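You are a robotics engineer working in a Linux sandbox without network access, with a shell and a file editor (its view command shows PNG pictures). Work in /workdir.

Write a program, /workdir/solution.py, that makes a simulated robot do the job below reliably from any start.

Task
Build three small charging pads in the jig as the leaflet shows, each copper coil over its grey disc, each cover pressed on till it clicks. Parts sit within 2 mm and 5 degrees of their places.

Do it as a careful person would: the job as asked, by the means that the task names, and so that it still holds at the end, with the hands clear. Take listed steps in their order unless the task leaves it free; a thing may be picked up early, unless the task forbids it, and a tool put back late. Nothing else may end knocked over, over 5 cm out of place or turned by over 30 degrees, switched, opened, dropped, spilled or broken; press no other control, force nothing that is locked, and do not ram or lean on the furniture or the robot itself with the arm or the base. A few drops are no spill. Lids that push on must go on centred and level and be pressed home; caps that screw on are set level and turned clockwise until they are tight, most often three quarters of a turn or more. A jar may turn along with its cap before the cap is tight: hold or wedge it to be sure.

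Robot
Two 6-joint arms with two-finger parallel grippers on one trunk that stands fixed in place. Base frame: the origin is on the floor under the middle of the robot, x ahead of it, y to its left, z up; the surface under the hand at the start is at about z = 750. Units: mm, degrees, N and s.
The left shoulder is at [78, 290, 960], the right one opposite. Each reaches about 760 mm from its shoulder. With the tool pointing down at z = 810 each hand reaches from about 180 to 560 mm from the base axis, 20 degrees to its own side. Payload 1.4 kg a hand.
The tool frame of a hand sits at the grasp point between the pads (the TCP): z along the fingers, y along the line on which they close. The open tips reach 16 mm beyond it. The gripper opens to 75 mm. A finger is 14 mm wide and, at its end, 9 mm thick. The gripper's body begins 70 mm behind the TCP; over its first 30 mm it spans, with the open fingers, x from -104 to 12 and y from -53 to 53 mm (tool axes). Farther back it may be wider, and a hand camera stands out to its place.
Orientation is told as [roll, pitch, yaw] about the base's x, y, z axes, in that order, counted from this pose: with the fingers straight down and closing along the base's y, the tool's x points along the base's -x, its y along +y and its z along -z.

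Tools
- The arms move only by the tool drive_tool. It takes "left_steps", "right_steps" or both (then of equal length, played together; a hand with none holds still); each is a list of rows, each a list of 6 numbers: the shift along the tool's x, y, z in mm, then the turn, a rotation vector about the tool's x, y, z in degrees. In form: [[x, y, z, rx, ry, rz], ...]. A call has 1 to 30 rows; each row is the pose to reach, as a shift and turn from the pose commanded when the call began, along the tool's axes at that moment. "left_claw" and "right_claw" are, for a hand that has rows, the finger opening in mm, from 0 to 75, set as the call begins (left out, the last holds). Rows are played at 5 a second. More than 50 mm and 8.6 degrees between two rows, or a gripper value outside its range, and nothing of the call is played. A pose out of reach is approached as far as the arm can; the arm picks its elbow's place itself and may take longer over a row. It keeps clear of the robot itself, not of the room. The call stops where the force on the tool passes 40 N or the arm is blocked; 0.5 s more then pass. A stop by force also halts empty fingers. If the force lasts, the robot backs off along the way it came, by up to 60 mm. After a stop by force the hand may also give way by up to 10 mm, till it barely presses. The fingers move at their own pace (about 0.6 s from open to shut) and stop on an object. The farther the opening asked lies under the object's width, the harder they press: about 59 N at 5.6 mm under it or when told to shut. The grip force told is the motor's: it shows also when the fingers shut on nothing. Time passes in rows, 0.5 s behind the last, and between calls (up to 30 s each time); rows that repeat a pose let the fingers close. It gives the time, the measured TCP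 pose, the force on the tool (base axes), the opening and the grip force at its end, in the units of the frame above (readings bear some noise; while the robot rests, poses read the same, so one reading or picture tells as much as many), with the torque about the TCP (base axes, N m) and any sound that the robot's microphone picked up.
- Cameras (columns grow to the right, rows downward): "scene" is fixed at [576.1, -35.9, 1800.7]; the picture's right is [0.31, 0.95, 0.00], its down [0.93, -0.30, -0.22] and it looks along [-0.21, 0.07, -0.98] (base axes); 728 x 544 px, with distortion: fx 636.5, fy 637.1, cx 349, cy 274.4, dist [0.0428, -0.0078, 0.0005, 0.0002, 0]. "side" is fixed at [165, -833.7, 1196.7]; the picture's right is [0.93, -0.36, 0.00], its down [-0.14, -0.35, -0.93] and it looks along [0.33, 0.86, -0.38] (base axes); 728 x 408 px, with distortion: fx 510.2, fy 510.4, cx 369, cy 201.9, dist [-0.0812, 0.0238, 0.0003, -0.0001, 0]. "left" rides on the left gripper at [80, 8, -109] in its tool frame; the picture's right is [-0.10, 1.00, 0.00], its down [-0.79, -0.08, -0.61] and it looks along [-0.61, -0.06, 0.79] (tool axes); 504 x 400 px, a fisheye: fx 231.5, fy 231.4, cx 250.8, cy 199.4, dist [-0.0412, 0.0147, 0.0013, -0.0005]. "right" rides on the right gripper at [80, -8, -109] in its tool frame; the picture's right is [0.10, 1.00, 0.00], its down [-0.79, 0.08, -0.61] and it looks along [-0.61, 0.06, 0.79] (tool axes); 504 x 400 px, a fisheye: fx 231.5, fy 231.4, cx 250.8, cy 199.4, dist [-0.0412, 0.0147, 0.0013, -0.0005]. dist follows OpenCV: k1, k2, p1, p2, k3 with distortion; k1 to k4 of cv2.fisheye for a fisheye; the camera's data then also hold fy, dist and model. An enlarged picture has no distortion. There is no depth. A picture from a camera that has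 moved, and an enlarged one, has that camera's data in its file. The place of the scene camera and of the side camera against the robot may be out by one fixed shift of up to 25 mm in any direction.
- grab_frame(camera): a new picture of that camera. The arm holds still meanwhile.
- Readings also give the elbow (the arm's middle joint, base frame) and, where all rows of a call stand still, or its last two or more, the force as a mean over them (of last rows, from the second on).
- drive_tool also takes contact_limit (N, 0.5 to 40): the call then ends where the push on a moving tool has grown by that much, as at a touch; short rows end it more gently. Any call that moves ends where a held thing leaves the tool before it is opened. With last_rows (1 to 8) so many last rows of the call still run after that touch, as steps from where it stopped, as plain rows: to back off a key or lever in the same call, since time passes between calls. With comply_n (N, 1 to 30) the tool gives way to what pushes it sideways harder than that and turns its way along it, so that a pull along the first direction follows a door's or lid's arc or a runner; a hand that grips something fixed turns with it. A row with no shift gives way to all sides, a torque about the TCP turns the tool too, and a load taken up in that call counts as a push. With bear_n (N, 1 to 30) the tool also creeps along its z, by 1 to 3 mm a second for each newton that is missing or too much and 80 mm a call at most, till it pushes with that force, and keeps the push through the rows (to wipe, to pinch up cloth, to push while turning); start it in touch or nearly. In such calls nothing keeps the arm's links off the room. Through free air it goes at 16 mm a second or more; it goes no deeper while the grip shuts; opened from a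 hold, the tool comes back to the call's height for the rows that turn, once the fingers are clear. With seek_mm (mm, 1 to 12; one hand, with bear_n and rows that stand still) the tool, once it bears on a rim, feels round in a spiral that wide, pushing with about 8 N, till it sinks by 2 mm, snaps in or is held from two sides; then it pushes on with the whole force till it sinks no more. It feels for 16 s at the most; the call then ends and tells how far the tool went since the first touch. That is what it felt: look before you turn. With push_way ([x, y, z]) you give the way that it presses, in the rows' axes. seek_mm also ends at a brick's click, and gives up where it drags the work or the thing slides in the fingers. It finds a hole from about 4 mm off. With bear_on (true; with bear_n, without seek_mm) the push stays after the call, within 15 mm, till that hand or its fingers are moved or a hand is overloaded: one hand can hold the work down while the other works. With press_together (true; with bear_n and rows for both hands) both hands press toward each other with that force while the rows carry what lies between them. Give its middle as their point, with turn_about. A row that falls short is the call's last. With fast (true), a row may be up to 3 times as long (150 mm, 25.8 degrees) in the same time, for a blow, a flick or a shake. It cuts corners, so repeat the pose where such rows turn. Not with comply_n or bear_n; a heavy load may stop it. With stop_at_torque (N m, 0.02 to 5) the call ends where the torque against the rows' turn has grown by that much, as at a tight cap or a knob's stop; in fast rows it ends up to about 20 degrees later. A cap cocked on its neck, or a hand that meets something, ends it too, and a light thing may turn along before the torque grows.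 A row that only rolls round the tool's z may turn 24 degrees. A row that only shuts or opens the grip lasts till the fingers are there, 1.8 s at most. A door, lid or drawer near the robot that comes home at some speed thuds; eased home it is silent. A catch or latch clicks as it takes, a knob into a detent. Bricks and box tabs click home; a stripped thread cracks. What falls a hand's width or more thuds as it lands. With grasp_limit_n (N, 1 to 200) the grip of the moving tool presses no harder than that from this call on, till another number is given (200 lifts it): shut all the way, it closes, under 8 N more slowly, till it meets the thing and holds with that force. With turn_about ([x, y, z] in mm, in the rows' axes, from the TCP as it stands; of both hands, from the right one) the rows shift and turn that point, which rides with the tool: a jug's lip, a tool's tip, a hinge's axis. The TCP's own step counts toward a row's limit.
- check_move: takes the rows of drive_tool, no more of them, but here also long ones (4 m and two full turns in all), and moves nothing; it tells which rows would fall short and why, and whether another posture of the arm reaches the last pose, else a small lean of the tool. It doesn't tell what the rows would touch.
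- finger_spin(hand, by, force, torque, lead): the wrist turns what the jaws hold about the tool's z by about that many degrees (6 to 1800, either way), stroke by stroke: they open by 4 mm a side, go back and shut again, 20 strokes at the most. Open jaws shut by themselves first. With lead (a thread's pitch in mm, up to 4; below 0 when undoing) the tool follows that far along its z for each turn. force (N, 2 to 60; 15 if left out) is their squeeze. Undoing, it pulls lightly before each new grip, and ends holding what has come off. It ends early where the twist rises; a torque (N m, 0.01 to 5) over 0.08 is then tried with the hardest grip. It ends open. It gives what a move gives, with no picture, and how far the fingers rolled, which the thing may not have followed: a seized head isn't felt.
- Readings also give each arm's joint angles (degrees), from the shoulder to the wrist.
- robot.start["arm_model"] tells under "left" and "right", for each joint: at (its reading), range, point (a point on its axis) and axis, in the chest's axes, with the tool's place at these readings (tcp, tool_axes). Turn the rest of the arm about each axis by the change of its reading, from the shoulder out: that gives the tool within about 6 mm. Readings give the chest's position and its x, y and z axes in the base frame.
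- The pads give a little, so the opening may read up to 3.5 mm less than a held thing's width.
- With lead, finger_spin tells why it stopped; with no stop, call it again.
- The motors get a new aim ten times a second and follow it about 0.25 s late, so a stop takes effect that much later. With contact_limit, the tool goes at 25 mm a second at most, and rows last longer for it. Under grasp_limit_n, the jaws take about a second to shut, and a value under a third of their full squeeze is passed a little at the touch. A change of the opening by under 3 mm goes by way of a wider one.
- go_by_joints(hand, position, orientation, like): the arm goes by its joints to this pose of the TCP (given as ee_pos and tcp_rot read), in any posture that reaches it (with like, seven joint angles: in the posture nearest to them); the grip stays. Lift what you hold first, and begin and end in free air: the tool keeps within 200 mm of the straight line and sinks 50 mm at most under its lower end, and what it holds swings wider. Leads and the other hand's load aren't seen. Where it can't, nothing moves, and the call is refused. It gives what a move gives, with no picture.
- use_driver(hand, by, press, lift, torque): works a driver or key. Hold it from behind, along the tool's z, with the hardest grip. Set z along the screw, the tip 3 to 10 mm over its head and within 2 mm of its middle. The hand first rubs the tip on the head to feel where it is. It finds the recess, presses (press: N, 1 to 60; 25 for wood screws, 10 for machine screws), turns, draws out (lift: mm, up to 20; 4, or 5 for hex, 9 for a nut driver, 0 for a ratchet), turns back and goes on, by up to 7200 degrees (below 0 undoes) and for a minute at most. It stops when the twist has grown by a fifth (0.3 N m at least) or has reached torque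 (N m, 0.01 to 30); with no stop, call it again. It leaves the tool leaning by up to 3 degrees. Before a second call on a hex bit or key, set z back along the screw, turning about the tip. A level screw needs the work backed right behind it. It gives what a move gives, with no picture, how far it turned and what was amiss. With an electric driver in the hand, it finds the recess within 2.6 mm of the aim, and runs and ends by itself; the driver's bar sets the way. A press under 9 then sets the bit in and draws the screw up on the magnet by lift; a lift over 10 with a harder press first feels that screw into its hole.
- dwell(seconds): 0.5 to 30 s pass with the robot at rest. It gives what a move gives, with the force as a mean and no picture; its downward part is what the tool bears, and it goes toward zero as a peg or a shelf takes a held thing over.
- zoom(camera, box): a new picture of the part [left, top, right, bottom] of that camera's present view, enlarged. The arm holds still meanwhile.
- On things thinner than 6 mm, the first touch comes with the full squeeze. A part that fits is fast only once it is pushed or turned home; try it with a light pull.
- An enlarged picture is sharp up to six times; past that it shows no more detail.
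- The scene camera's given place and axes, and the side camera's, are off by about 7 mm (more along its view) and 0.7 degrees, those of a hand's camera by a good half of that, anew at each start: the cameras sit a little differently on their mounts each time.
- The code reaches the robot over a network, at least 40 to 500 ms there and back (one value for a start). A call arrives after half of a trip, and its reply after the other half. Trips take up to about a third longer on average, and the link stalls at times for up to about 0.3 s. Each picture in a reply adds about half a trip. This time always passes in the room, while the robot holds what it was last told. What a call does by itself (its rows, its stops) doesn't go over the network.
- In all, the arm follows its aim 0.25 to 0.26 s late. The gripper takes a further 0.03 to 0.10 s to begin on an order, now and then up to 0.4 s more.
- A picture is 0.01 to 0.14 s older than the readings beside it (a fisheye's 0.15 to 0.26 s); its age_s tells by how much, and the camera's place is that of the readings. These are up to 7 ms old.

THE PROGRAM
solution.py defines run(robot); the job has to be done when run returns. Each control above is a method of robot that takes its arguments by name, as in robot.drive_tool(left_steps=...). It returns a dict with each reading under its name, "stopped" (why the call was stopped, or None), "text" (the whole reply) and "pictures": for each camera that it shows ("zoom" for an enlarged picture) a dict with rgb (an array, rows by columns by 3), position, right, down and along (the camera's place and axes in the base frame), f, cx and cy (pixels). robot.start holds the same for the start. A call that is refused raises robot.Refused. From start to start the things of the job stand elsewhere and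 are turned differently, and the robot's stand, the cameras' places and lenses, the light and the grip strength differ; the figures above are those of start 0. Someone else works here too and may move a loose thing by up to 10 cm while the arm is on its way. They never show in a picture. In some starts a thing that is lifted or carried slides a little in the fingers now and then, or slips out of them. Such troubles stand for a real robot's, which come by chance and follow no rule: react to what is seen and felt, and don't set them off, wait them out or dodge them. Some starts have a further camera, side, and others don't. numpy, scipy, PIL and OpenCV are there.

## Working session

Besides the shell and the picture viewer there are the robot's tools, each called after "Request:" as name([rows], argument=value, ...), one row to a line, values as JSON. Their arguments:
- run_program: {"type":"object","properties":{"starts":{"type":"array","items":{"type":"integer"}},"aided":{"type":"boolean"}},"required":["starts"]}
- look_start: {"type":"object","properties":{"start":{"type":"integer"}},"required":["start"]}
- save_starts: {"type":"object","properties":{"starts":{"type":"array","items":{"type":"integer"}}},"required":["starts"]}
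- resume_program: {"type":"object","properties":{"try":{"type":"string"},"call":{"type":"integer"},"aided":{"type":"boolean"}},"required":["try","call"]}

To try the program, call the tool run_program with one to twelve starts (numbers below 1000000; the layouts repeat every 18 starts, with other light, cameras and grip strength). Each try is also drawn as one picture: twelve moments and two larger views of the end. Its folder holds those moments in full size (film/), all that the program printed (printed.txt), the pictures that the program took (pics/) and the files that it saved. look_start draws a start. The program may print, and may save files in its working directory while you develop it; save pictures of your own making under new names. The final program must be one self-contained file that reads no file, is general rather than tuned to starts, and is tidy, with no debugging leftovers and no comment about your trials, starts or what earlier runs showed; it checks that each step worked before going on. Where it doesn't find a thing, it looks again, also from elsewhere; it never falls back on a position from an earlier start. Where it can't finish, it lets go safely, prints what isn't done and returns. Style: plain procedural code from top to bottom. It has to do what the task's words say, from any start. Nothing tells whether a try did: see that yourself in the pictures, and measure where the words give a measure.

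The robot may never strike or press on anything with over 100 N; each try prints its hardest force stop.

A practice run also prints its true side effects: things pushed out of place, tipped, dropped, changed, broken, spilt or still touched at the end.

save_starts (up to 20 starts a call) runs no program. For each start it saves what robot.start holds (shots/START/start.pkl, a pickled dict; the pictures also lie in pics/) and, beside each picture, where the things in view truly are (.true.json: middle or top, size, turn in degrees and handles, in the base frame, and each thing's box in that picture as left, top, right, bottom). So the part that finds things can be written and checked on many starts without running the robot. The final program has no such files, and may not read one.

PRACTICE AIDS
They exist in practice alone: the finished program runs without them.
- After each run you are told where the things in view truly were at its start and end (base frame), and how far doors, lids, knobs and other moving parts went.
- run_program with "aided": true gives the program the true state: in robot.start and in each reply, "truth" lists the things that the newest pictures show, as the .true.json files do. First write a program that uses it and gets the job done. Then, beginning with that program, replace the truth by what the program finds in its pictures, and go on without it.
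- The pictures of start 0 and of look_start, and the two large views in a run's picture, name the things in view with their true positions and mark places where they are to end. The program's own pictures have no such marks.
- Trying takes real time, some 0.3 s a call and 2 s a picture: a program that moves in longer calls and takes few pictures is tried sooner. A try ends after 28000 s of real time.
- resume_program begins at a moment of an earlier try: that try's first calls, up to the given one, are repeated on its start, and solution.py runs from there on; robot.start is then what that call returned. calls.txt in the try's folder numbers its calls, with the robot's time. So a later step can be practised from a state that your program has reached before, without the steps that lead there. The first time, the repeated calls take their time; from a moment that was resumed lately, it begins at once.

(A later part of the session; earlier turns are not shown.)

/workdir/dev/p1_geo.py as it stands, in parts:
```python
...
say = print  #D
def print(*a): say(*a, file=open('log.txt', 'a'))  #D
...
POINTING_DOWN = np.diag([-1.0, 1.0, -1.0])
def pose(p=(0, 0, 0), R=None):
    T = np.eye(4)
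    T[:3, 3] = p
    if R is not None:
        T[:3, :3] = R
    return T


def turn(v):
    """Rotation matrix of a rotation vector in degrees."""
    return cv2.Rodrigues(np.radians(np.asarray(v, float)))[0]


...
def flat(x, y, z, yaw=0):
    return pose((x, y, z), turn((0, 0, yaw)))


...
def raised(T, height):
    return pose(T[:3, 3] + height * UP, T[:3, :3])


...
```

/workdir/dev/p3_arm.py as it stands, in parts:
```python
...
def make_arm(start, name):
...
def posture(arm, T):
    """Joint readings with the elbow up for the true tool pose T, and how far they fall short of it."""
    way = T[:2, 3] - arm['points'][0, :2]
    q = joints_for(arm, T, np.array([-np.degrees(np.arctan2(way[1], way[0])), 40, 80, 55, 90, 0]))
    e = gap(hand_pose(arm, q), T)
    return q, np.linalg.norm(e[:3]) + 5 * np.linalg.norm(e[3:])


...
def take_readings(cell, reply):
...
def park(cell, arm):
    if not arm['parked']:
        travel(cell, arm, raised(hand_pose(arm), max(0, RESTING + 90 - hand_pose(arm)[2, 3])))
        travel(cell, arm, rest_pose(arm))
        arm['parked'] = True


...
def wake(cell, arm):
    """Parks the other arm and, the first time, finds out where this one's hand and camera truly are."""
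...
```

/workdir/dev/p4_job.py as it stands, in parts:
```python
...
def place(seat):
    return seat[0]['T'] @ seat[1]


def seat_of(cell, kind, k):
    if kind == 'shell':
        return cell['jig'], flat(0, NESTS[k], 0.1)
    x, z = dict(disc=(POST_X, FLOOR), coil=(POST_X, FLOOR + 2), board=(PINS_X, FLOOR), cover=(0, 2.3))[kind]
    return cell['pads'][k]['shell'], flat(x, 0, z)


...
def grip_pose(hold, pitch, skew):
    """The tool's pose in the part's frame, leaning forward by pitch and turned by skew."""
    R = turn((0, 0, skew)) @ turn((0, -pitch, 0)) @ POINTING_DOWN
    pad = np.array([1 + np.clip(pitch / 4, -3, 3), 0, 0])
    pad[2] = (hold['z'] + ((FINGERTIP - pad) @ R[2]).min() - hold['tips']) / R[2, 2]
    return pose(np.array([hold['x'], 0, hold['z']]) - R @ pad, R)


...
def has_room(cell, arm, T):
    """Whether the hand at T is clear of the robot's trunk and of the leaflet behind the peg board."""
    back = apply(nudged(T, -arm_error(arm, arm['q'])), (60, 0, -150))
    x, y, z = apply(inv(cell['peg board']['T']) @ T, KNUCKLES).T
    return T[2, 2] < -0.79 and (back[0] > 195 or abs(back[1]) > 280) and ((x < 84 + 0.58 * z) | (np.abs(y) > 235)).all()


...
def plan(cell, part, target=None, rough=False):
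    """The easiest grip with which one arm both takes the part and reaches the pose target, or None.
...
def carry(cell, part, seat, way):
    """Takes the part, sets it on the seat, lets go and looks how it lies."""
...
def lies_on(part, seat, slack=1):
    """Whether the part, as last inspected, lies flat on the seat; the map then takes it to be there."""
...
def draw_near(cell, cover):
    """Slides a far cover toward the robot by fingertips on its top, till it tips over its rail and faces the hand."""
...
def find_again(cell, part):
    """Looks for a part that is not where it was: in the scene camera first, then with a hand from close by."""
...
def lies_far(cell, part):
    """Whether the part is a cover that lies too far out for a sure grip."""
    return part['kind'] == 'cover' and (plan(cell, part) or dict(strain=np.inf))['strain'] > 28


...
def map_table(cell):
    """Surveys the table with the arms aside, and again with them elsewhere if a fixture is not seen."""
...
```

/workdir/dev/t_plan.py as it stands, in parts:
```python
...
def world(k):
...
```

```bash
cd /workdir/dev; cat p1_geo.py
```

```text
"""Builds three charging pads in the jig: shells, ferrite discs, coils, circuit boards, then covers.

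The scene camera gives a map of the table. The hand cameras match edge models of the things against their
pictures, which tells where the hand truly is and how a part sits in it. Units are mm, degrees and N.
"""
import itertools
import time
import pickle  #D

import cv2
import numpy as np

np.set_printoptions(precision=2, suppress=True, linewidth=220)  #D
say = print  #D
def print(*a): say(*a, file=open('log.txt', 'a'))  #D
# ---------------------------------------------------------------- poses

UP = np.array([0.0, 0.0, 1.0])
POINTING_DOWN = np.diag([-1.0, 1.0, -1.0])


def pose(p=(0, 0, 0), R=None):
    T = np.eye(4)
    T[:3, 3] = p
    if R is not None:
        T[:3, :3] = R
    return T


def turn(v):
    """Rotation matrix of a rotation vector in degrees."""
    return cv2.Rodrigues(np.radians(np.asarray(v, float)))[0]


def turn_vector(R):
    return np.degrees(cv2.Rodrigues(np.ascontiguousarray(R))[0].ravel())


def flat(x, y, z, yaw=0):
    return pose((x, y, z), turn((0, 0, yaw)))


def inv(T):
    return pose(-T[:3, :3].T @ T[:3, 3], T[:3, :3].T)


def apply(T, P):
    return np.asarray(P, float) @ T[:3, :3].T + T[:3, 3]


def gap(A, B):
    """Shift and turn from pose A to pose B, in the axes both are given in."""
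    return np.concatenate([B[:3, 3] - A[:3, 3], turn_vector(B[:3, :3] @ A[:3, :3].T)])


def nudged(T, d):
    return pose(T[:3, 3] + d[:3], turn(d[3:]) @ T[:3, :3])


def raised(T, height):
    return pose(T[:3, 3] + height * UP, T[:3, :3])


def yaw_of(T):
    return np.degrees(np.arctan2(T[1, 0], T[0, 0]))


def tilt_of(T):
    return np.degrees(np.arccos(np.clip(T[2, 2], -1, 1)))


def tilted(T, tilts):
    """The pose T and copies of it tipped all round by each of the angles tilts."""
    ways = [(tilt, a) for tilt in tilts for a in np.radians(range(0, 360, 90 if tilt < 15 else 45))]
    return [T] + [nudged(T, tilt * np.array([0, 0, 0, np.cos(a), np.sin(a), 0])) for tilt, a in ways]


def tool_axes(angles):
    """The tool's axes for the robot's [roll, pitch, yaw]."""
    roll, pitch, yaw = angles
    return turn((0, 0, yaw)) @ turn((0, pitch, 0)) @ turn((roll, 0, 0)) @ POINTING_DOWN


def tool_angles(T):
    R = T[:3, :3] @ POINTING_DOWN
    return np.degrees([np.arctan2(R[2, 1], R[2, 2]), -np.arcsin(R[2, 0]), np.arctan2(R[1, 0], R[0, 0])])


# ---------------------------------------------------------------- edge models

ANY, DARK, LIGHT, REDDER = (0, 0, 0), (-1, -1, -1), (1, 1, 1), (1, 0, 0)


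def ring(r, z, x=0.0, y=0.0, n=32):
    a = np.arange(n) * 2 * np.pi / n
    return np.c_[x + r * np.cos(a), y + r * np.sin(a), np.full(n, z)]


def rounded(hx, hy, r, z, n=3):
    out = []
    for k, (sx, sy) in enumerate(((1, 1), (-1, 1), (-1, -1), (1, -1))):
        a = (k + np.arange(n + 1) / n) * np.pi / 2
        out.append(np.c_[sx * (hx - r) + r * np.cos(a), sy * (hy - r) + r * np.sin(a), np.full(n + 1, z)])
    return np.vstack(out)


def square(x0, x1, y0, y1, z):
    y0, y1 = sorted((y0, y1))
    return np.array([[x0, y0, z], [x1, y0, z], [x1, y1, z], [x0, y1, z]], float)


def solid(*rings, weight=1.0, tone=ANY, foot=True, holes=()):
    """A convex body through stacked rings of equally many corners, with upright holes (x, y, radius).

    tone is the colour it is expected to have over its background; foot tells whether its lowest edge shows.
    """
    V = np.array(rings)
    n = V.shape[1]
    side = np.cross(np.roll(V[1:], -1, 1) - V[:-1], V[1:] - np.roll(V[:-1], -1, 1))
    side /= np.linalg.norm(side, axis=2, keepdims=True)
    up = np.tile(UP, (1, n, 1))
    faces = np.concatenate([-up, side, up])
    around = np.concatenate([V, np.roll(V, -1, 1), faces[:-1], faces[1:]], 2)[0 if foot else 1:]
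    upright = np.concatenate([V[:-1], V[1:], side, np.roll(side, 1, 1)], 2)
    planes = np.r_[np.c_[side.reshape(-1, 3), (side * V[:-1]).sum(2).ravel()],
                   [[0, 0, -1, -V[0, 0, 2]], [0, 0, 1, V[-1, 0, 2]]]]
    mid = V.mean((0, 1))
    return dict(edges=np.r_[around.reshape(-1, 12), upright.reshape(-1, 12)], planes=planes, weight=weight,
                tone=tone, ball=np.r_[mid, np.linalg.norm(V - mid, axis=2).max()], holes=holes)


def bore(x, y, r, z):
    """The two rims of a hole through a plate of thickness z."""
    edges = []
    for height, face in ((0, -UP), (z, UP)):
        loop = ring(r, height, x, y, 20)
        inward = np.cross(UP, np.roll(loop, -1, 0) - loop)
        edges.append(np.c_[loop, np.roll(loop, -1, 0), inward / np.linalg.norm(inward[0]), np.tile(face, (20, 1))])
    return dict(edges=np.vstack(edges), weight=1.0, tone=ANY)


def plate(*rings, holes, **looks):
    return [solid(*rings, holes=holes, **looks)] + [bore(*hole, rings[-1][0, 2]) for hole in holes]


def block(x0, x1, y0, y1, z0, z1, **looks):
    return solid(square(x0, x1, y0, y1, z0), square(x0, x1, y0, y1, z1), **looks)


def post(r, z0, z1, chamfer, x, y, **looks):
    return solid(ring(r, z0, x, y, 16), ring(r, z1 - 1, x, y, 16), ring(r - chamfer, z1, x, y, 16), **looks)


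def mark(loop, tone=ANY):
    """An outline on a top face."""
    out = 0.001 * np.cross(np.roll(loop, -1, 0) - loop, UP)
    return dict(edges=np.c_[loop, np.roll(loop, -1, 0), out + UP, out - UP], weight=1.0, tone=tone)


def contour(points, outward):
    """A dark silhouette line of a finger as the hand's camera sees it."""
    P = np.array(points, float)
    facing, out = np.tile([0.6, 0, -0.8], (len(P) - 1, 1)), 0.001 * np.array(outward)
    return dict(edges=np.c_[P[:-1], P[1:], out + facing, out - facing], weight=1.0, tone=DARK)


def model(pieces, step=1.5, unseen=()):
    """Points along the pieces' edges, with direction, both face normals, weight and tone.

    unseen are boxes that the fingers must keep clear of but the pictures are not matched to.
    """
    E = np.vstack([p['edges'] for p in pieces])
    W = np.concatenate([np.full(len(p['edges']), p['weight']) for p in pieces])
    tone = np.vstack([np.tile(p['tone'], (len(p['edges']), 1)) for p in pieces])
    D = E[:, 3:6] - E[:, :3]
    L = np.linalg.norm(D, axis=1)
    n = np.maximum(1, np.round(L / step).astype(int))
    k = np.repeat(np.arange(len(E)), n)
    t = np.concatenate([(np.arange(i) + 0.5) / i for i in n])
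    solids = [p for p in pieces if 'planes' in p]
    return dict(P=E[k, :3] + t[:, None] * D[k], D=(D / L[:, None])[k], N1=E[k, 6:9], N2=E[k, 9:12],
                W=(W * np.minimum(1, L / step))[k], tone=tone[k],
                solids=solids, balls=np.array([p['ball'] for p in solids]).reshape(-1, 4),
                bulk=[p['planes'] for p in solids + [block(*box) for box in unseen]])


# ---------------------------------------------------------------- the things
# A part's frame lies in the middle of its underside, with x along a pad's length and the tab at -x.
# A tray's frame lies at the height on which its parts rest.

TABLE, RESTING = 750.0, 766.0
FLOOR, POST_X, PINS_X, PEGS_X = 3.9, 10.45, -24.55, 30.1
NESTS = (100, 0, -100)
ROUND = ('disc', 'coil')
FINGERTIP = np.array([[7.0, 0, 17.2], [-4.9, 0, 17.2]])


def wall(sides, chamfers):
    sides = np.array(sides, float)
    return solid(square(*sides, -9.9), square(*sides, 3.1), square(*sides + 1.35 * np.array(chamfers), 4.7))


def nest(y):
    pieces = [block(-35.6, 35.6, y - 20.7, y + 20.7, -9.9, 0), wall((39.35, 43.4, y - 22, y + 22), (1, 0, 0, 0))]
    for s in (1, -1):
        pieces.append(wall((-43.4, -39.35, y + 7 * s, y + 22 * s), (0, -1, 0, 0)))
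        pieces += [wall((x, x + 14, y + 28.45 * s, y + 32.4 * s), (0, 0, s, 0)) for x in (-36, 22)]
    return pieces


def peg(y):
    return [post(4.05, 0, 6.1, 1, PEGS_X, y, foot=False),
            solid(ring(10.95, -10.4, PEGS_X, y, 16), ring(10.95, 0, PEGS_X, y, 16), weight=0.4)]


def rack(rails):
    return model([mark(square(-140, 140, -52.6, 52.6, -10.9), REDDER)], 2,
                 [(-140, 140, -52.6, 52.6, -16, -11)] + [(*rail, -11, 0) for rail in rails])


def washer(profile, hole):
    return plate(*(ring(r, z, n=48) for r, z in profile), holes=[(0, 0, hole)])


def finger_bulk(s):
    rings = [square(x, 7.8, 0, s * t, z) for x, t, z in ((-52, 27, -66), (-24, 7.5, -10), (-5, 2.5, 16))]
    return [solid(rings[0], rings[1], weight=0), solid(rings[1], rings[2], weight=0)]


def finger_outline(s):
    return [contour([(7, 0, 16), (-4.9, 0, 15.6), (-24, 0, -10), (-31.8, 0, -25)], (0, -s, 0)),
            contour([(7, 0, 16), (7, 1.2 * s, 16)], (0.6, 0, 0.8)),
            contour([(7.8, 3.1 * s, 13), (7.8, 7.5 * s, -12), (7.8, 14.9 * s, -30)], (0, s, 0))]


MODELS = {
    'jig': model([mark(square(-55.5, 55.05, -154.35, 154.35, -9.9), REDDER)] + sum(map(nest, NESTS), []), 2,
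                 [(-55, 55, -154, 154, -18, -12)]),
    'peg board': model([mark(square(-64.8, 64.8, -224.85, 224.85, -10.4), REDDER)] + sum(map(peg, range(-190, 191, 76)), []), 2,
                       [(-65, 65, -225, 225, -16, -11)] + [(-54, -41, y - 12, y + 12, -11, 0) for y in NESTS]),
    'shell rack': rack([(x - 20, x + 20, y - 3.5, y + 3.5) for x in (-100, 0, 100) for y in (-22.5, 22.5)]),
    'cover rack': rack([(x + s - 3, x + s + 3, -47, 47) for x in (-100, 0, 100) for s in (-13, 13)]),
    'shell': model([solid(rounded(38.9, 28.05, 9, 0), rounded(38.9, 28.05, 9, 2.55), tone=DARK),
                    mark(rounded(36.5, 25.55, 6.75, 3), LIGHT), block(-50.85, -38.9, -4.95, 4.95, 0, 2.6, tone=DARK),
                    mark(square(-50.4, -42.9, 0.75, 3.1, 2.63), LIGHT), mark(square(-50.4, -42.9, -3.1, -0.75, 2.63), LIGHT),
                    post(4.35, FLOOR, 9.9, 0.95, POST_X, 0, tone=DARK), post(1.4, FLOOR, 9.35, 1, PINS_X, 14, tone=DARK),
                    post(2.4, FLOOR, 9.35, 1, PINS_X, -14, tone=DARK)]),
    'disc': model(washer([(21.93, 0), (22.57, 0.46), (22.57, 1.55), (21.93, 2.01)], 5.35)),
    'coil': model(washer([(19.62, 0), (20.03, 0.87), (19.62, 1.73)], 5.1) + [mark(ring(8.6, 1.76, n=24), LIGHT)]),
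    'board': model(plate(square(-8.35, 8.35, -21.95, 21.95, 0), square(-8.35, 8.35, -21.95, 21.95, 1.4),
                         holes=[(0, 14.05, 2), (0, -14.05, 3)])
                   + [block(-8.1, -3.9, -5.5, 5.5, 1.43, 4.3, tone=REDDER), block(-2, 6, 0, 8, 1.43, 2.8, tone=DARK)], 1),
    'cover': model([solid(rounded(39.1, 27.9, 8.8, 0), rounded(39.1, 27.9, 8.8, 8.4), rounded(38.85, 27.65, 8.55, 9.8)),
                    mark(rounded(34.05, 23, 4.85, 9.83), DARK)]),
}
FINGER_BULKS = {s: model(finger_bulk(s), 50) for s in (1, -1)}
PALM = model([block(-104, 12, -53, 53, -100, -65, weight=0)], 50)
FINGER_OUTLINES = {s: model(finger_outline(s), 1) for s in (1, -1)}

# What each fixture looks like, and the parts it is stocked with.
STOCK = [
    ('peg board', [('disc', flat(PEGS_X, y, 0)) for y in (190, 114, 38)]
     + [('coil', flat(PEGS_X, y, 0)) for y in (-190, -114, -38)] + [('board', flat(-47.4, y, 0)) for y in NESTS]),
    ('jig', []),
    ('cover rack', [('cover', flat(x, 0, 0, 90)) for x in (-100, 0, 100)]),
    ('shell rack', [('shell', flat(x, 0, 0, 90)) for x in (-100, 0, 100)]),
]
```

```bash
cd /workdir/dev; sed -i "s/^DROPS = .*/DROPS = {}  #D/" p4_job.py; cat > x3.py <<'EOF'



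def run(robot):
    cell = dict(robot=robot, arms=[make_arm(robot.start, name) for name in ('left', 'right')], pads=[{}, {}, {}], snaps=0, loud=True, cap=1e9, shift=1e3)
    take_readings(cell, robot.start)
    map_table(cell)
    covers = [b for b in cell['bodies'] if b['kind'] == 'cover']
    arm = cell['arms'][int(cell['cover rack']['T'][1, 3] < 0)]
    wake(cell, arm)
    part = max(covers, key=lambda b: np.linalg.norm(b['T'][:2, 3] - arm['points'][0, :2]))
    seat = seat_of(cell, 'shell', 0 if arm['side'] > 0 else 2)
    for _ in range(4):
        if part.get('lost') and not find_again(cell, part):
            break
        if lies_on(part, seat, 1.5):
            break
        print('NOTE plan', {k: v for k, v in (plan(cell, part) or {}).items() if k in ('cost', 'strain', 'lean')})
        if lies_far(cell, part):
            draw_near(cell, part)
            continue
        way = plan(cell, part, place(seat))
        if not way:
            print('NOTE no plan')
            break
        carry(cell, part, seat, way)
    park(cell, arm)
    say(cell['time'])
EOF
cat p1_geo.py p2_vis.py p3_arm.py p4_job.py x3.py > ../solution.py; cd ..; python -c "import solution"
```

```text
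(no output)
```

Request:
run_program(starts=[3,14,1], aided=true)

```text
start 3: the program ran to its end; ended at 159 s after 72 calls; force stops 0; side effects: none; picture: runs/023_start3/film.png
truly, at the start (base frame, mm): bottom shell middle [383.0, 365.0, 771.0], turned 5.0 degrees; ferrite disc middle [587.0, 216.0, 767.0], turned -89.0 degrees; copper coil middle [591.0, -12.0, 767.0], turned -89.0 degrees; circuit board middle [512.0, 125.0, 768.0], turned -89.0 degrees; bottom shell middle [482.0, 374.0, 771.0], turned 5.0 degrees; ferrite disc middle [588.0, 140.0, 767.0], turned -89.0 degrees; copper coil middle [592.0, -88.0, 767.0], turned -89.0 degrees; circuit board middle [513.0, 25.0, 768.0], turned -89.0 degrees; bottom shell middle [582.0, 382.0, 771.0], turned 5.0 degrees; ferrite disc middle [590.0, 64.0, 767.0], turned -89.0 degrees; copper coil middle [593.0, -164.0, 767.0], turned -89.0 degrees; circuit board middle [515.0, -75.0, 768.0], turned -89.0 degrees; top cover middle [461.0, -283.0, 771.0], turned 3.0 degrees; top cover middle [561.0, -279.0, 771.0], turned 3.0 degrees; top cover middle [660.0, -274.0, 771.0], turned 3.0 degrees; shell board middle [482.0, 380.0, 758.0], turned -85.0 degrees
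truly, at the end (base frame, mm): bottom shell middle [383.0, 365.0, 771.0], turned 5.0 degrees; ferrite disc middle [587.0, 216.0, 767.0], turned -89.0 degrees; copper coil middle [591.0, -12.0, 767.0], turned -89.0 degrees; circuit board middle [512.0, 125.0, 768.0], turned -89.0 degrees; bottom shell middle [482.0, 374.0, 771.0], turned 5.0 degrees; ferrite disc middle [588.0, 140.0, 767.0], turned -89.0 degrees; copper coil middle [592.0, -88.0, 767.0], turned -89.0 degrees; circuit board middle [513.0, 25.0, 768.0], turned -89.0 degrees; bottom shell middle [582.0, 382.0, 771.0], turned 5.0 degrees; ferrite disc middle [590.0, 64.0, 767.0], turned -89.0 degrees; copper coil middle [593.0, -164.0, 767.0], turned -89.0 degrees; circuit board middle [515.0, -75.0, 768.0], turned -89.0 degrees; top cover middle [461.0, -283.0, 771.0], turned 3.0 degrees; top cover middle [561.0, -279.0, 771.0], turned 3.0 degrees; top cover middle [653.0, -274.0, 771.0], turned 3.0 degrees; post cap middle [375.0, 495.0, 757.0], turned -90.0 degrees
159.0

start 14: the program ran to its end; ended at 143 s after 72 calls; force stops 0; side effects: none; picture: runs/023_start14/film.png
truly, at the start (base frame, mm): bottom shell middle [343.0, 361.0, 771.0], turned -7.0 degrees; ferrite disc middle [526.0, 228.0, 767.0], turned -89.0 degrees; copper coil middle [530.0, 0.0, 767.0], turned -89.0 degrees; circuit board middle [451.0, 137.0, 768.0], turned -89.0 degrees; bottom shell middle [442.0, 349.0, 771.0], turned -7.0 degrees; ferrite disc middle [528.0, 152.0, 767.0], turned -89.0 degrees; copper coil middle [532.0, -76.0, 767.0], turned -89.0 degrees; circuit board middle [453.0, 37.0, 768.0], turned -89.0 degrees; bottom shell middle [542.0, 337.0, 771.0], turned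 -7.0 degrees; ferrite disc middle [529.0, 76.0, 767.0], turned -89.0 degrees; copper coil middle [533.0, -152.0, 767.0], turned -89.0 degrees; circuit board middle [454.0, -63.0, 768.0], turned -89.0 degrees; top cover middle [428.0, -263.0, 771.0], turned 0.0 degrees; top cover middle [528.0, -263.0, 771.0], turned 0.0 degrees; top cover middle [628.0, -264.0, 771.0], turned 0.0 degrees; post cap middle [325.0, 495.0, 757.0], turned -90.0 degrees
truly, at the end (base frame, mm): bottom shell middle [343.0, 361.0, 771.0], turned -7.0 degrees; ferrite disc middle [526.0, 228.0, 767.0], turned -89.0 degrees; copper coil middle [530.0, 0.0, 767.0], turned -89.0 degrees; circuit board middle [451.0, 137.0, 768.0], turned -89.0 degrees; bottom shell middle [442.0, 349.0, 771.0], turned -7.0 degrees; ferrite disc middle [528.0, 152.0, 767.0], turned -89.0 degrees; copper coil middle [532.0, -76.0, 767.0], turned -89.0 degrees; circuit board middle [453.0, 37.0, 768.0], turned -89.0 degrees; bottom shell middle [542.0, 337.0, 771.0], turned -7.0 degrees; ferrite disc middle [529.0, 76.0, 767.0], turned -89.0 degrees; copper coil middle [533.0, -152.0, 767.0], turned -89.0 degrees; circuit board middle [454.0, -63.0, 768.0], turned -89.0 degrees; top cover middle [428.0, -263.0, 771.0], turned 0.0 degrees; top cover middle [528.0, -263.0, 771.0], turned 0.0 degrees; top cover middle [621.0, -264.0, 771.0], turned -1.0 degrees; post cap middle [325.0, 495.0, 757.0], turned -90.0 degrees
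143.4

start 1: the program ran to its end; ended at 157 s after 72 calls; force stops 0; side effects: none; picture: runs/023_start1/film.png
truly, at the start (base frame, mm): bottom shell middle [389.0, 327.0, 771.0], turned -6.0 degrees; ferrite disc middle [588.0, 194.0, 767.0], turned -90.0 degrees; copper coil middle [586.0, -34.0, 767.0], turned -90.0 degrees; circuit board middle [510.0, 105.0, 768.0], turned -90.0 degrees; bottom shell middle [488.0, 317.0, 771.0], turned -6.0 degrees; ferrite disc middle [587.0, 118.0, 767.0], turned -90.0 degrees; copper coil middle [585.0, -110.0, 767.0], turned -90.0 degrees; circuit board middle [509.0, 5.0, 768.0], turned -90.0 degrees; bottom shell middle [588.0, 307.0, 771.0], turned -6.0 degrees; ferrite disc middle [586.0, 42.0, 767.0], turned -90.0 degrees; copper coil middle [585.0, -186.0, 767.0], turned -90.0 degrees; circuit board middle [508.0, -95.0, 768.0], turned -90.0 degrees; top cover middle [411.0, -331.0, 771.0], turned 8.0 degrees; top cover middle [510.0, -316.0, 771.0], turned 8.0 degrees; top cover middle [609.0, -302.0, 771.0], turned 8.0 degrees; shell board middle [489.0, 323.0, 758.0], turned -96.0 degrees
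truly, at the end (base frame, mm): bottom shell middle [389.0, 327.0, 771.0], turned -6.0 degrees; ferrite disc middle [588.0, 194.0, 767.0], turned -90.0 degrees; copper coil middle [586.0, -34.0, 767.0], turned -90.0 degrees; circuit board middle [510.0, 105.0, 768.0], turned -90.0 degrees; bottom shell middle [488.0, 317.0, 771.0], turned -6.0 degrees; ferrite disc middle [587.0, 118.0, 767.0], turned -90.0 degrees; copper coil middle [585.0, -110.0, 767.0], turned -90.0 degrees; circuit board middle [509.0, 5.0, 768.0], turned -90.0 degrees; bottom shell middle [588.0, 307.0, 771.0], turned -6.0 degrees; ferrite disc middle [586.0, 42.0, 767.0], turned -90.0 degrees; copper coil middle [585.0, -186.0, 767.0], turned -90.0 degrees; circuit board middle [508.0, -95.0, 768.0], turned -90.0 degrees; top cover middle [411.0, -331.0, 771.0], turned 8.0 degrees; top cover middle [510.0, -316.0, 771.0], turned 8.0 degrees; top cover middle [603.0, -302.0, 771.0], turned 10.0 degrees; post cap middle [375.0, 445.0, 757.0], turned -90.0 degrees
156.9
```

```bash
cd /workdir; for s in 3 14 1; do echo ---- $s; grep -v "^   move\|^survey\|^mount\|truth form" runs/023_start$s/log.txt | sed -E 's/ +/ /g; s/\[ /[/g; s/ \]/]/g; s/(\.[0-9])[0-9]+/\1/g' | cut -c1-150 | head -48; done
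```

```text
---- 3
 jump miss [0.1 1.0 -0.8 0.7 0.3 2.5]
 jump miss [0.0 0.9 -0.6 0.4 -0.0 2.2]
 look 2 r 0.6 0.6 off [14.2 10.1 0.5 -2.6 -1.9 1.3] pe:0.8/16 bo:0.4/35 ji:0.6/644 co:0.8/25 co:0.7/84
NOTE plan {}
== slide [671.0 -266.3 766.] 35 36.6 29.1
 look 3 r 0.7 0.7 off [-4.6 0.2 -0.8 0.1 0.1 0.2] pe:0.8/41 co:0.5/43 co:0.8/88 co:0.6/153 co:0.7/189
 look 4 r 0.6 0.6 off [-0.4 -1.0 -0.3 0. -0.1 -0.1] pe:0.8/30 co:0.8/128 co:0.5/153 co:0.5/533
 servo [-4.4 -0.8 -7.8 -0.0 -0.2 -0.0]
 look 5 r 0.5 0.6 off [-0.0 0.6 0.0 0.1 -0.0 0.0] pe:0.8/29 co:0.8/95 co:0.5/151 co:0.5/564
 servo [-0.4 0.0 -0.6 0.2 -0.4 -0.0]
 force [-12.2 -1. 4.7]
 force [10.9 0.4 -1.7] [-11.5 1.2 1.4 0.0 -3.4 0.3]
 true top cover [659, -274, 771] yaw 3.0 tilt 0
 look 6 r 0.5 0.6 off [-0.2 -0.2 -0.0 -0.1 0.1 -0.0] pe:0.8/36 co:0.5/29 co:0.5/189 co:0.6/168
 inspect [0.6 0.6 0.6 0.5 0.5 0.4 0.4 0.4 0.3 0.2 0.1] [10.4 -1.1 -0.2 0.1 0.1 0.1]
 slid [669.6 -266.0 765.7] -87.1 0.1
NOTE plan {}
== slide [669.6 -266.0 765.7] 35 41.4 62.1
 look 8 r 0.7 0.7 off [-0.2 -0.4 -0.4 -0.0 0.3 -0.0] pe:0.8/38 co:0.5/33 co:0.8/88 co:0.6/146 co:0.7/196
 look 9 r 0.6 0.6 off [0.3 -0.0 0.3 0.1 -0.1 -0.0] pe:0.8/31 co:0.8/99 co:0.5/156 co:0.5/536
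 servo [-2.8 0.0 -6.5 0.1 -0.4 -0.1]
 look 10 r 0.5 0.6 off [0.0 0.3 0.2 -0.0 -0. -0.0] pe:0.8/28 co:0.8/95 co:0.5/145 co:0.5/543
 servo [1.8 -0.0 -3.6 0.1 -1.0 -0.1]
 force [-15. 0.1 4.]
 force [8.1 1.6 -1.3] [-18.8 -1.9 1.5 0.0 -2.4 0.0]
 true top cover [656, -274, 771] yaw 3.0 tilt 0
 look 11 r 0.5 0.6 off [-0.1 0.3 -0.9 -0.0 0.1 0.0] pe:0.8/39 co:0.5/40 co:0.5/192 co:0.6/173
 inspect [0.5 0.5 0.5 0.4 0.4 0.4 0.3 0.3 0.3 0.3 0.1] [25.5 5.4 -5.9 -0.6 -2.4 -0.7]
 slid [676.0 -262.6 760.] -87.7 2.1
NOTE plan {}
== slide [676.0 -262.6 760.] 35 36.7 91.5
 look 13 r 0.5 0.5 off [0.3 -0.7 -0.0 -0.0 0.4 0.] pe:0.8/29 co:0.7/84 co:0.6/122 co:0.5/210
 look 14 r 0.4 0.5 off [0.2 -0.4 -0.7 -0.2 0.5 -0.5] pe:0.7/25 co:0.7/114 co:0.4/148 co:0.4/537
 servo [-3.9 -0.6 -6.7 -0.7 -0.1 0.6]
 look 15 r 0.4 0.5 off [0.0 0.0 -0.6 -0.3 0.4 -0.3] pe:0.7/23 co:0.6/111 co:0.4/143 co:0.4/560
 servo [0.1 -0.6 -1.6 -1.2 -0.6 1.0]
 force [-10.5 -0.1 4.6]
 force [11.9 1.4 -0.9] [-14.4 -1. 1.2 1.1 -2.9 1.4]
 true top cover [655, -274, 771] yaw 2.0 tilt 0
 look 16 r 0.5 0.6 off [-0.6 0.4 1.8 0.2 -1.1 0.7] pe:0.7/32 co:0.4/16 co:0.4/165 co:0.6/160
 inspect [0.6 0.5 0.5 0.5 0.5 0.5 0.4 0.4 0.4 0.3 0.1] [6.7 2.9 5.1 -0.4 1.1 -0.6]
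 slid [665.0 -266. 765.9] -87.5 0.3
NOTE plan {}
== slide [665.0 -266. 765.9] 35 35.4 119.9
 look 18 r 0.7 0.7 off [1.0 -0.4 1.0 -0.2 -0.6 -0.0] pe:0.8/38 co:0.4/34 co:0.8/86 co:0.6/144 co:0.7/202
 look 19 r 0.6 0.6 off [-1.1 0.0 -0.2 0.2 -0.0 0.1] pe:0.8/34 co:0.4/16 co:0.8/132 co:0.6/168 co:0.6/524
 servo [-4.7 0.0 -10.6 0.0 -0.8 -0.3]
 look 20 r 0.5 0.6 off [0.2 -0.7 0.0 -0.0 -0.0 -0.1] pe:0.8/31 co:0.8/93 co:0.5/167 co:0.5/562
---- 14
 jump miss [-0.2 1.1 -0.4 1.1 0.2 -1.4]
 jump miss [0.1 1.1 -0.7 0.9 0.4 1.0]
 look 2 r 0.6 0.6 off [-1.5 -8.5 -1.2 -3.5 1.4 -0.7] pe:0.8/67 bo:0.5/108 bo:0.5/104 bo:0.5/93 ji:0.6/686 co:0.8/26 co:0.6/110
NOTE plan {}
== slide [623.3 -266.0 766.] 30 30.0 26.1
 look 3 r 0.7 0.7 off [1.9 1.6 1.3 1.0 0.4 0.6] pe:0.8/27 co:0.8/86 co:0.7/127 co:0.7/200
 look 4 r 0.6 0.6 off [-0.3 -0.1 -0.3 0.0 -0.2 -0.0] pe:0.8/15 co:0.7/144 co:0.6/154 co:0.5/524
 servo [-4.9 -1.5 -6.3 -0.2 -0.0 0.0]
 look 5 r 0.5 0.6 off [-0.1 0.4 -0.1 -0.0 0.0 -0.0] co:0.8/136 co:0.5/154 co:0.5/533
 servo [-1.4 -0.0 1.0 0.1 -0.1 -0.0]
 force [-4.3 -0.1 5.]
 force [10.6 -0.4 -1.5] [-8.3 1.3 2.0 0.0 -4.0 -0.2]
 true top cover [626, -264, 771] yaw 0.0 tilt 0
 look 6 r 0.5 0.6 off [-0.7 -0.1 -0.3 -0.0 0.2 0.0] pe:0.8/23 co:0.5/198 co:0.6/164
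 inspect [0.6 0.6 0.6 0.6 0.5 0.5 0.4 0.4 0.3 0.2 0.1] [6.7 -1.4 -0.2 0.1 0.2 -0.4]
 slid [620.6 -265.6 765.8] -90.3 0.2
NOTE plan {}
== slide [620.6 -265.6 765.8] 30 30.0 54.9
 look 8 r 0.7 0.7 off [-0.3 0.7 -0.3 -0.0 0.1 0.0] pe:0.8/26 co:0.8/88 co:0.7/135 co:0.7/197
 look 9 r 0.6 0.6 off [0.3 0.2 -0.0 0.0 -0.0 0.0] pe:0.8/18 co:0.8/140 co:0.6/158 co:0.5/521
 servo [-3.9 -0.0 -4.3 0.0 -0.0 -0.0]
 look 10 r 0.5 0.6 off [0.1 -0.6 -0.0 0.0 -0.0 -0.0] co:0.8/136 co:0.5/155 co:0.5/531
 servo [0.7 0.2 2.2 0.1 -0.3 -0.1]
 force [-7.1 -0.8 3.7]
 force [7.6 0.8 -1.9] [-16.1 0.8 2.1 -0.0 -2.5 -0.3]
 true top cover [624, -264, 771] yaw -1.0 tilt 0
 look 11 r 0.6 0.6 off [-0.4 0.0 0.3 -0.0 -0.0 0.] pe:0.8/28 co:0.5/187 co:0.6/158
 inspect [0.6 0.6 0.5 0.5 0.5 0.5 0.4 0.4 0.4 0.4 0.3] [14.3 -1.0 -0.3 0.0 -0.7 -0.2]
 slid [618.4 -265.9 765.6] -90.4 0.2
NOTE plan {}
== slide [618.4 -265.9 765.6] 25 26.2 80.1
 look 13 r 0.7 0.7 off [-1.3 -0.8 -0.5 0.1 -0.0 0.0] pe:0.8/34 co:0.8/92 co:0.7/143 co:0.7/192
 look 14 r 0.6 0.7 off [0.8 1.0 -0.4 -0.1 -0.0 0.0] pe:0.8/25 co:0.8/154 co:0.6/167 co:0.5/515
 servo [-6.6 -0.4 -5.0 0.0 -0.0 0.0]
 look 15 r 0.6 0.6 off [0.0 0.2 0.6 -0.0 0.0 0.0] pe:0.8/18 co:0.8/145 co:0.6/153 co:0.5/518
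 servo [1.4 0.1 0.0 0.1 -0.7 -0.0]
 force [-12.5 -1.2 4.7]
 force [12.8 -0.5 -1.2] [-13.8 1.4 2.5 0.0 -2.8 -0.1]
 true top cover [622, -264, 771] yaw -1.0 tilt 0
 look 16 r 0.6 0.7 off [-0.2 -1.2 -0.0 0.0 -0.0 -0.1] pe:0.8/33 co:0.5/208 co:0.7/170
 inspect [0.6 0.6 0.6 0.5 0.5 0.5 0.4 0.4 0.4 0.4 0.2] [12.3 -1.7 -0.1 0.1 -0.1 -0.6]
 slid [616.7 -266.2 765.7] -91.0 0.2
NOTE plan {}
== slide [616.7 -266.2 765.7] 25 26.7 106.5
 look 18 r 0.7 0.7 off [0.0 0.1 0.0 0.1 0.0 0.] pe:0.8/34 co:0.8/93 co:0.7/141 co:0.7/195
 look 19 r 0.6 0.7 off [-0.1 0.4 0.2 -0.0 0.0 -0.] pe:0.8/24 co:0.8/152 co:0.6/163 co:0.6/493
 servo [-4.7 -0.5 -8.8 -0. -0.4 -0.0]
 look 20 r 0.6 0.7 off [0.2 0.1 -0.2 -0.0 0.0 -0.] pe:0.8/21 co:0.8/151 co:0.6/166 co:0.5/524
---- 1
 jump miss [-0.0 1.3 -0.8 0.8 0.3 2.3]
 jump miss [0.0 1.0 -0.7 0.1 0.0 2.3]
 look 2 r 0.5 0.5 off [4.4 -6.3 1.0 0.5 -1.2 -0.9] pe:0.8/17 bo:0.4/27 ji:0.5/659 co:0.8/35 co:0.6/106
NOTE plan {}
== slide [608.6 -312.0 766.] 25 26.9 28.8
 look 3 r 0.7 0.7 off [-1.5 1.4 0.4 0.4 0.1 0.5] pe:0.7/86 co:0.6/98 co:0.6/54 co:0.8/95 co:0.8/167 co:0.7/171
 look 4 r 0.6 0.6 off [-0.2 -1.0 -0.5 0.0 0.1 -0.0] pe:0.7/70 co:0.5/108 co:0.7/158 co:0.7/179 co:0.6/557
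 servo [-3.0 -0.9 -5.1 -0.1 0.1 0.0]
 look 5 r 0.6 0.6 off [-0.1 0.1 0.1 -0.0 0.0 -0.0] pe:0.7/70 co:0.5/109 co:0.7/159 co:0.7/179 co:0.5/561
 servo [-1. -0.1 -2.9 0.1 -0.1 -0.1]
 force [-9.1 0.3 4.2]
 force [9.9 1. -0.5] [-9.5 -1.7 0.4 0.1 -4.5 0.0]
 true top cover [607, -302, 771] yaw 8.0 tilt 0
 look 6 r 0.6 0.6 off [-0.3 1.0 0.2 0.1 0. 0.0] pe:0.7/75 co:0.5/99 co:0.5/37 co:0.5/213 co:0.7/184
 inspect [0.6 0.6 0.6 0.4 0.4 0.4 0.4 0.3 0.2 0.2 0.2] [9.1 1.9 -0.3 -0.0 0.2 0.3]
 slid [608.4 -311.6 765.6] -81.9 0.2
NOTE plan {}
== slide [608.4 -311.6 765.6] 25 28.4 60.9
 look 8 r 0.7 0.7 off [0.4 -1.2 -0.3 0.0 0.1 -0.1] pe:0.7/77 co:0.6/102 co:0.5/38 co:0.8/96 co:0.8/159 co:0.7/176
 look 9 r 0.6 0.7 off [-0.1 -0.4 0.1 -0.0 -0.0 -0.0] pe:0.7/72 co:0.5/106 co:0.4/16 co:0.8/160 co:0.7/179 co:0.6/560
 servo [-3.4 -0.1 -7.8 -0.0 0.2 0.0]
 look 10 r 0.6 0.6 off [-0.1 0.5 -0.0 0.0 -0.0 0.0] pe:0.7/70 co:0.5/110 co:0.8/158 co:0.6/183 co:0.5/548
 servo [0.2 -0.5 0.2 -0.1 -0.3 0.2]
 force [-4.9 0.3 4.9]
 force [11.2 0.9 -1.3] [-13.5 -1.8 1.1 0.5 -3.4 0.4]
 true top cover [606, -302, 771] yaw 9.0 tilt 0
 look 11 r 0.6 0.6 off [-0.0 0.2 0.3 -0.0 0.0 0.0] pe:0.7/78 co:0.5/98 co:0.5/43 co:0.5/205 co:0.7/178
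 inspect [0.6 0.5 0.5 0.5 0.5 0.5 0.4 0.4 0.3 0.3 0.2] [12.3 1.9 0.0 -0.1 0.8 0.4]
 slid [606.8 -311.5 765.6] -81.5 0.2
NOTE plan {}
== slide [606.8 -311.5 765.6] 25 27.2 90.0
 look 13 r 0.7 0.7 off [0.2 0.1 -0.3 -0.0 0.0 -0.0] pe:0.7/80 co:0.6/100 co:0.5/46 co:0.8/96 co:0.8/164 co:0.7/176
 look 14 r 0.6 0.6 off [-0.1 0.0 0.3 0. -0.1 0.0] pe:0.7/74 co:0.5/102 co:0.5/25 co:0.7/167 co:0.7/189 co:0.5/553
 servo [-4.6 0.8 -4.4 0.1 0.8 0.1]
 look 15 r 0.6 0.6 off [-0.0 -0.0 -0.2 0.0 0.0 -0.0] pe:0.7/71 co:0.5/107 co:0.4/17 co:0.8/161 co:0.6/189 co:0.5/544
 servo [-0.6 0.0 1.1 -0.1 0.0 -0.0]
 force [-10.9 -0.3 3.9]
 force [4.5 1.1 -1.7] [-13.1 -2.6 1.0 0.5 -3.5 0.3]
 true top cover [604, -302, 771] yaw 9.0 tilt 0
 look 16 r 0.6 0.6 off [0.1 0.2 0.0 0.0 -0.0 -0.0] pe:0.7/82 co:0.5/95 co:0.5/49 co:0.5/208 co:0.7/184
 inspect [0.6 0.6 0.6 0.5 0.5 0.4 0.4 0.4 0.3 0.2 0.2] [11.9 2.7 0.0 -0.2 0.8 0.3]
 slid [605.2 -311.4 765.7] -81.1 0.3
NOTE plan {}
== slide [605.2 -311.4 765.7] 25 26.4 118.9
 look 18 r 0.7 0.7 off [-0.0 -0.9 -0.1 -0.0 0.1 -0.] pe:0.7/84 co:0.6/98 co:0.5/54 co:0.8/96 co:0.8/166 co:0.7/176
 look 19 r 0.6 0.6 off [0.0 0.2 0.1 0.0 -0.0 0.0] pe:0.7/74 co:0.5/101 co:0.5/29 co:0.8/165 co:0.7/189 co:0.6/563
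 servo [-4.6 0.7 -6.9 -0.2 0.7 0.1]
 look 20 r 0.6 0.6 off [-0.0 -0.0 -0.0 -0.0 -0.0 0.0] pe:0.7/72 co:0.5/106 co:0.4/18 co:0.8/161 co:0.7/185 co:0.5/563
```

```bash
cd /workdir/dev; cat t_plan.py; cat t_far.py | head -50
```

```text
import sys,json,glob
sys.path.insert(0,'/workdir')
from solution import *
print=say
def world(k):
    S=pickle.load(open(f'/workdir/shots/{k}/start.pkl','rb'))
    tr=json.load(open(f'/workdir/shots/{k}/pics/000_scene.true.json'))['things']
    bodies=[]
    for t in tr:
        kind={'bottom shell':'shell','circuit board':'board','copper coil':'coil','ferrite disc':'disc','top cover':'cover'}.get(t['name'])
        if kind:
            T=flat(*t['centre'][:2],766,t['yaw']+90)
            if kind=='shell': T=T@flat(6,0,0)
            bodies.append(dict(kind=kind,T=T,model=MODELS[kind],sigma=np.array(PART_SIGMA),stocked=True))
    mid=lambda kind: np.mean([b['T'][:3,3] for b in bodies if b['kind']==kind],0)
    m=mid('board'); jx=round((m[0]-108+6)/50)*50+6; jy=round((m[1]+10)/50)*50-10
    tr={'jig':flat(jx,jy,766),'peg board':flat(*m+[47.4,0,0])}
    for kind in('shell','cover'): tr[kind+' rack']=flat(*mid(kind),yaw_of([b for b in bodies if b['kind']==kind][0]['T'])-90)
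    trays={kind:dict(kind=kind,T=tr[kind],model=MODELS[kind],slots=st,sigma=np.zeros(6)) for kind,st in STOCK}
    for b in bodies: b['tray']=trays.get(b['kind']+' rack',trays['peg board'])
    return dict(trays,arms=[make_arm(S,n) for n in('left','right')],bodies=bodies+list(trays.values()),pads=[{},{},{}])
def tell(cell,part,T,w):
    e=lambda A:posture(w['arm'],raised(A,12))[0][2]
    return '%s%d%s(%.0f,%.0f)'%(w['arm']['name'][0],w['lean'][0],'p'*(w['hold'] is POST_HOLD),e(part['T']@w['turn']@w['G']),e(T@w['seat_turn']@w['G']))
if __name__=='__main__':
  for k in map(int,sys.argv[1:]):
    cell=world(k); t=time.time(); s=''
    for a in cell['arms']: a['q']=a['zero']
    for kind in HOLDS:
        parts=[b for b in cell['bodies'] if b['kind']==kind]; nests=[0,1,2]; s+=' | '+kind[:2]
        while nests:
            i,n=next_pair(cell,parts,nests); part=parts.pop(i); nests.remove(n); seat=seat_of(cell,kind,n); s+=' %d:'%n
            for _ in range(5):
                if lies_far(cell,part):
                    s+='SLIDE>'; T=part['T'] if part['T'][0,1]>0 else part['T']@flat(0,0,0,180)
                    part.update(T=T@pose((0,-25,-2.7),turn((17,0,0))),sigma=np.ones(6)); continue
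                way=plan(cell,part,place(seat))
                other=detour(cell,part,seat,way['cost'] if way else 999) if not way or way['cost']>33 else None
                if other: s+=tell(cell,part,place(other[0]),other[1])+'>'; part.update(T=place(other[0]),sigma=np.array(PART_SIGMA)); part['stops']=part.get('stops',[])+[part['T']]
                elif way: s+=tell(cell,part,place(seat),way); break
                else: s+='NONE'; break
            part.update(T=place(seat),stocked=False); cell['pads'][n][kind]=part
    print(k,s,'%.0fs'%(time.time()-t))
from t_plan import *
def ok(arm,T,least):
    if np.linalg.norm(apply(T,(-45,0,-240))[:2]-arm['points'][0,:2])>570: return False
    arm['limits'][0,2]=least-6; q,short=posture(arm,raised(T,12)); return short<.5 and q[2]>least
for k,kind in ((3,'cover'),(14,'cover'),(13,'shell'),(7,'shell'),(16,'shell')):
    cell=world(k); p=sorted([b for b in cell['bodies'] if b['kind']==kind],key=lambda b:b['T'][0,3])[2]; arm=cell['arms'][int(p['T'][1,3]<0)]
    for least in (33,24):
      s=''
      for skew in (0,8,16,24):
        best=None
        for roll in range(0,24):
            for pitch,S,a,b in itertools.product((10,0,25,-12),like_turns(arm,kind,p['T'],[0]),(1,-1),(1,-1)):
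                if ok(arm,p['T']@S@grip_pose(kind,pitch,skew*a,roll*b),least): best=(roll,pitch); break
            if best: break
        s+=' skew %d: %s'%(skew,best)
      print(k,kind,least,s)
```

```bash
cd /workdir/dev; cat > t_hook.py <<'EOF'
from t_plan import *
for k in (3,14,1,2,5,13):
    cell=world(k)
    for a in cell['arms']: a['q']=a['zero']
    p=sorted([b for b in cell['bodies'] if b['kind']=='cover'],key=lambda b:b['T'][0,3])[2]; arm=cell['arms'][int(p['T'][1,3]<0)]
    if (p['T'][:2,3]-arm['points'][0,:2])@p['T'][:2,1]<0: p['T']=p['T']@flat(0,0,0,180)
    s=''
    for pitch in (25,30,35,38,42):
        G=flat(0,36,0)@grip_pose(dict(x=0,z=5,tips=5),pitch,90)
        T=p['T']@G
        q,short=posture(arm,raised(T,12)); s+=' p%d: %.0f(%.0f) %s'%(pitch,q[2],short,has_room(cell,arm,T))
    s+=' | '
    for roll in (20,25,30,35):
      for sk in (0,180):
        R=turn((roll,0,0))@turn((0,0,sk))@POINTING_DOWN
        T=p['T']@pose(np.array([0,40,5])-R@(1,0,17),R)
        q,short=posture(arm,raised(T,12)); s+=' r%d: %.0f(%.0f)'%(roll,q[2],short)
    print(k,p['T'][:2,3],s)
print(arm['limits'])
EOF
OMP_NUM_THREADS=1 python t_hook.py
```

```text
3 [ 660. -274.]  p25: 27(44) True p30: 27(21) True p35: 30(0) True p38: 45(0) False p42: 57(0) False |  r20: 27(26) r20: 27(26) r25: 27(5) r25: 27(4) r30: 46(0) r30: 46(0) r35: 59(0) r35: 60(0)
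14 [ 628. -264.]  p25: 27(12) True p30: 41(0) True p35: 57(0) True p38: 64(0) False p42: 73(0) False |  r20: 39(0) r20: 31(0) r25: 55(0) r25: 51(0) r30: 67(0) r30: 64(0) r35: 76(0) r35: 73(0)
1 [ 609. -302.]  p25: 37(0) True p30: 55(0) True p35: 67(0) True p38: 74(0) False p42: 81(0) False |  r20: 47(0) r20: 56(0) r25: 61(0) r25: 68(0) r30: 71(0) r30: 78(0) r35: 79(0) r35: 85(0)
2 [ 598. -303.]  p25: 47(0) True p30: 62(0) True p35: 73(0) True p38: 79(0) False p42: 85(0) False |  r20: 57(0) r20: 61(0) r25: 69(0) r25: 71(0) r30: 78(0) r30: 80(0) r35: 86(0) r35: 88(0)
5 [ 604. -370.]  p25: 38(0) True p30: 56(0) True p35: 68(0) True p38: 74(0) False p42: 81(0) False |  r20: 47(0) r20: 57(0) r25: 61(0) r25: 69(0) r30: 71(0) r30: 78(0) r35: 80(0) r35: 86(0)
13 [ 586. -381.]  p25: 51(0) True p30: 64(0) True p35: 75(0) True p38: 80(0) False p42: 87(0) False |  r20: 57(0) r20: 66(0) r25: 68(0) r25: 76(0) r30: 77(0) r30: 85(0) r35: 85(0) r35: 92(0)
[[-143.  -83.   27.  -83.    7. -113.]
 [ 168.  113.  170.   83.  173.  113.]]
```

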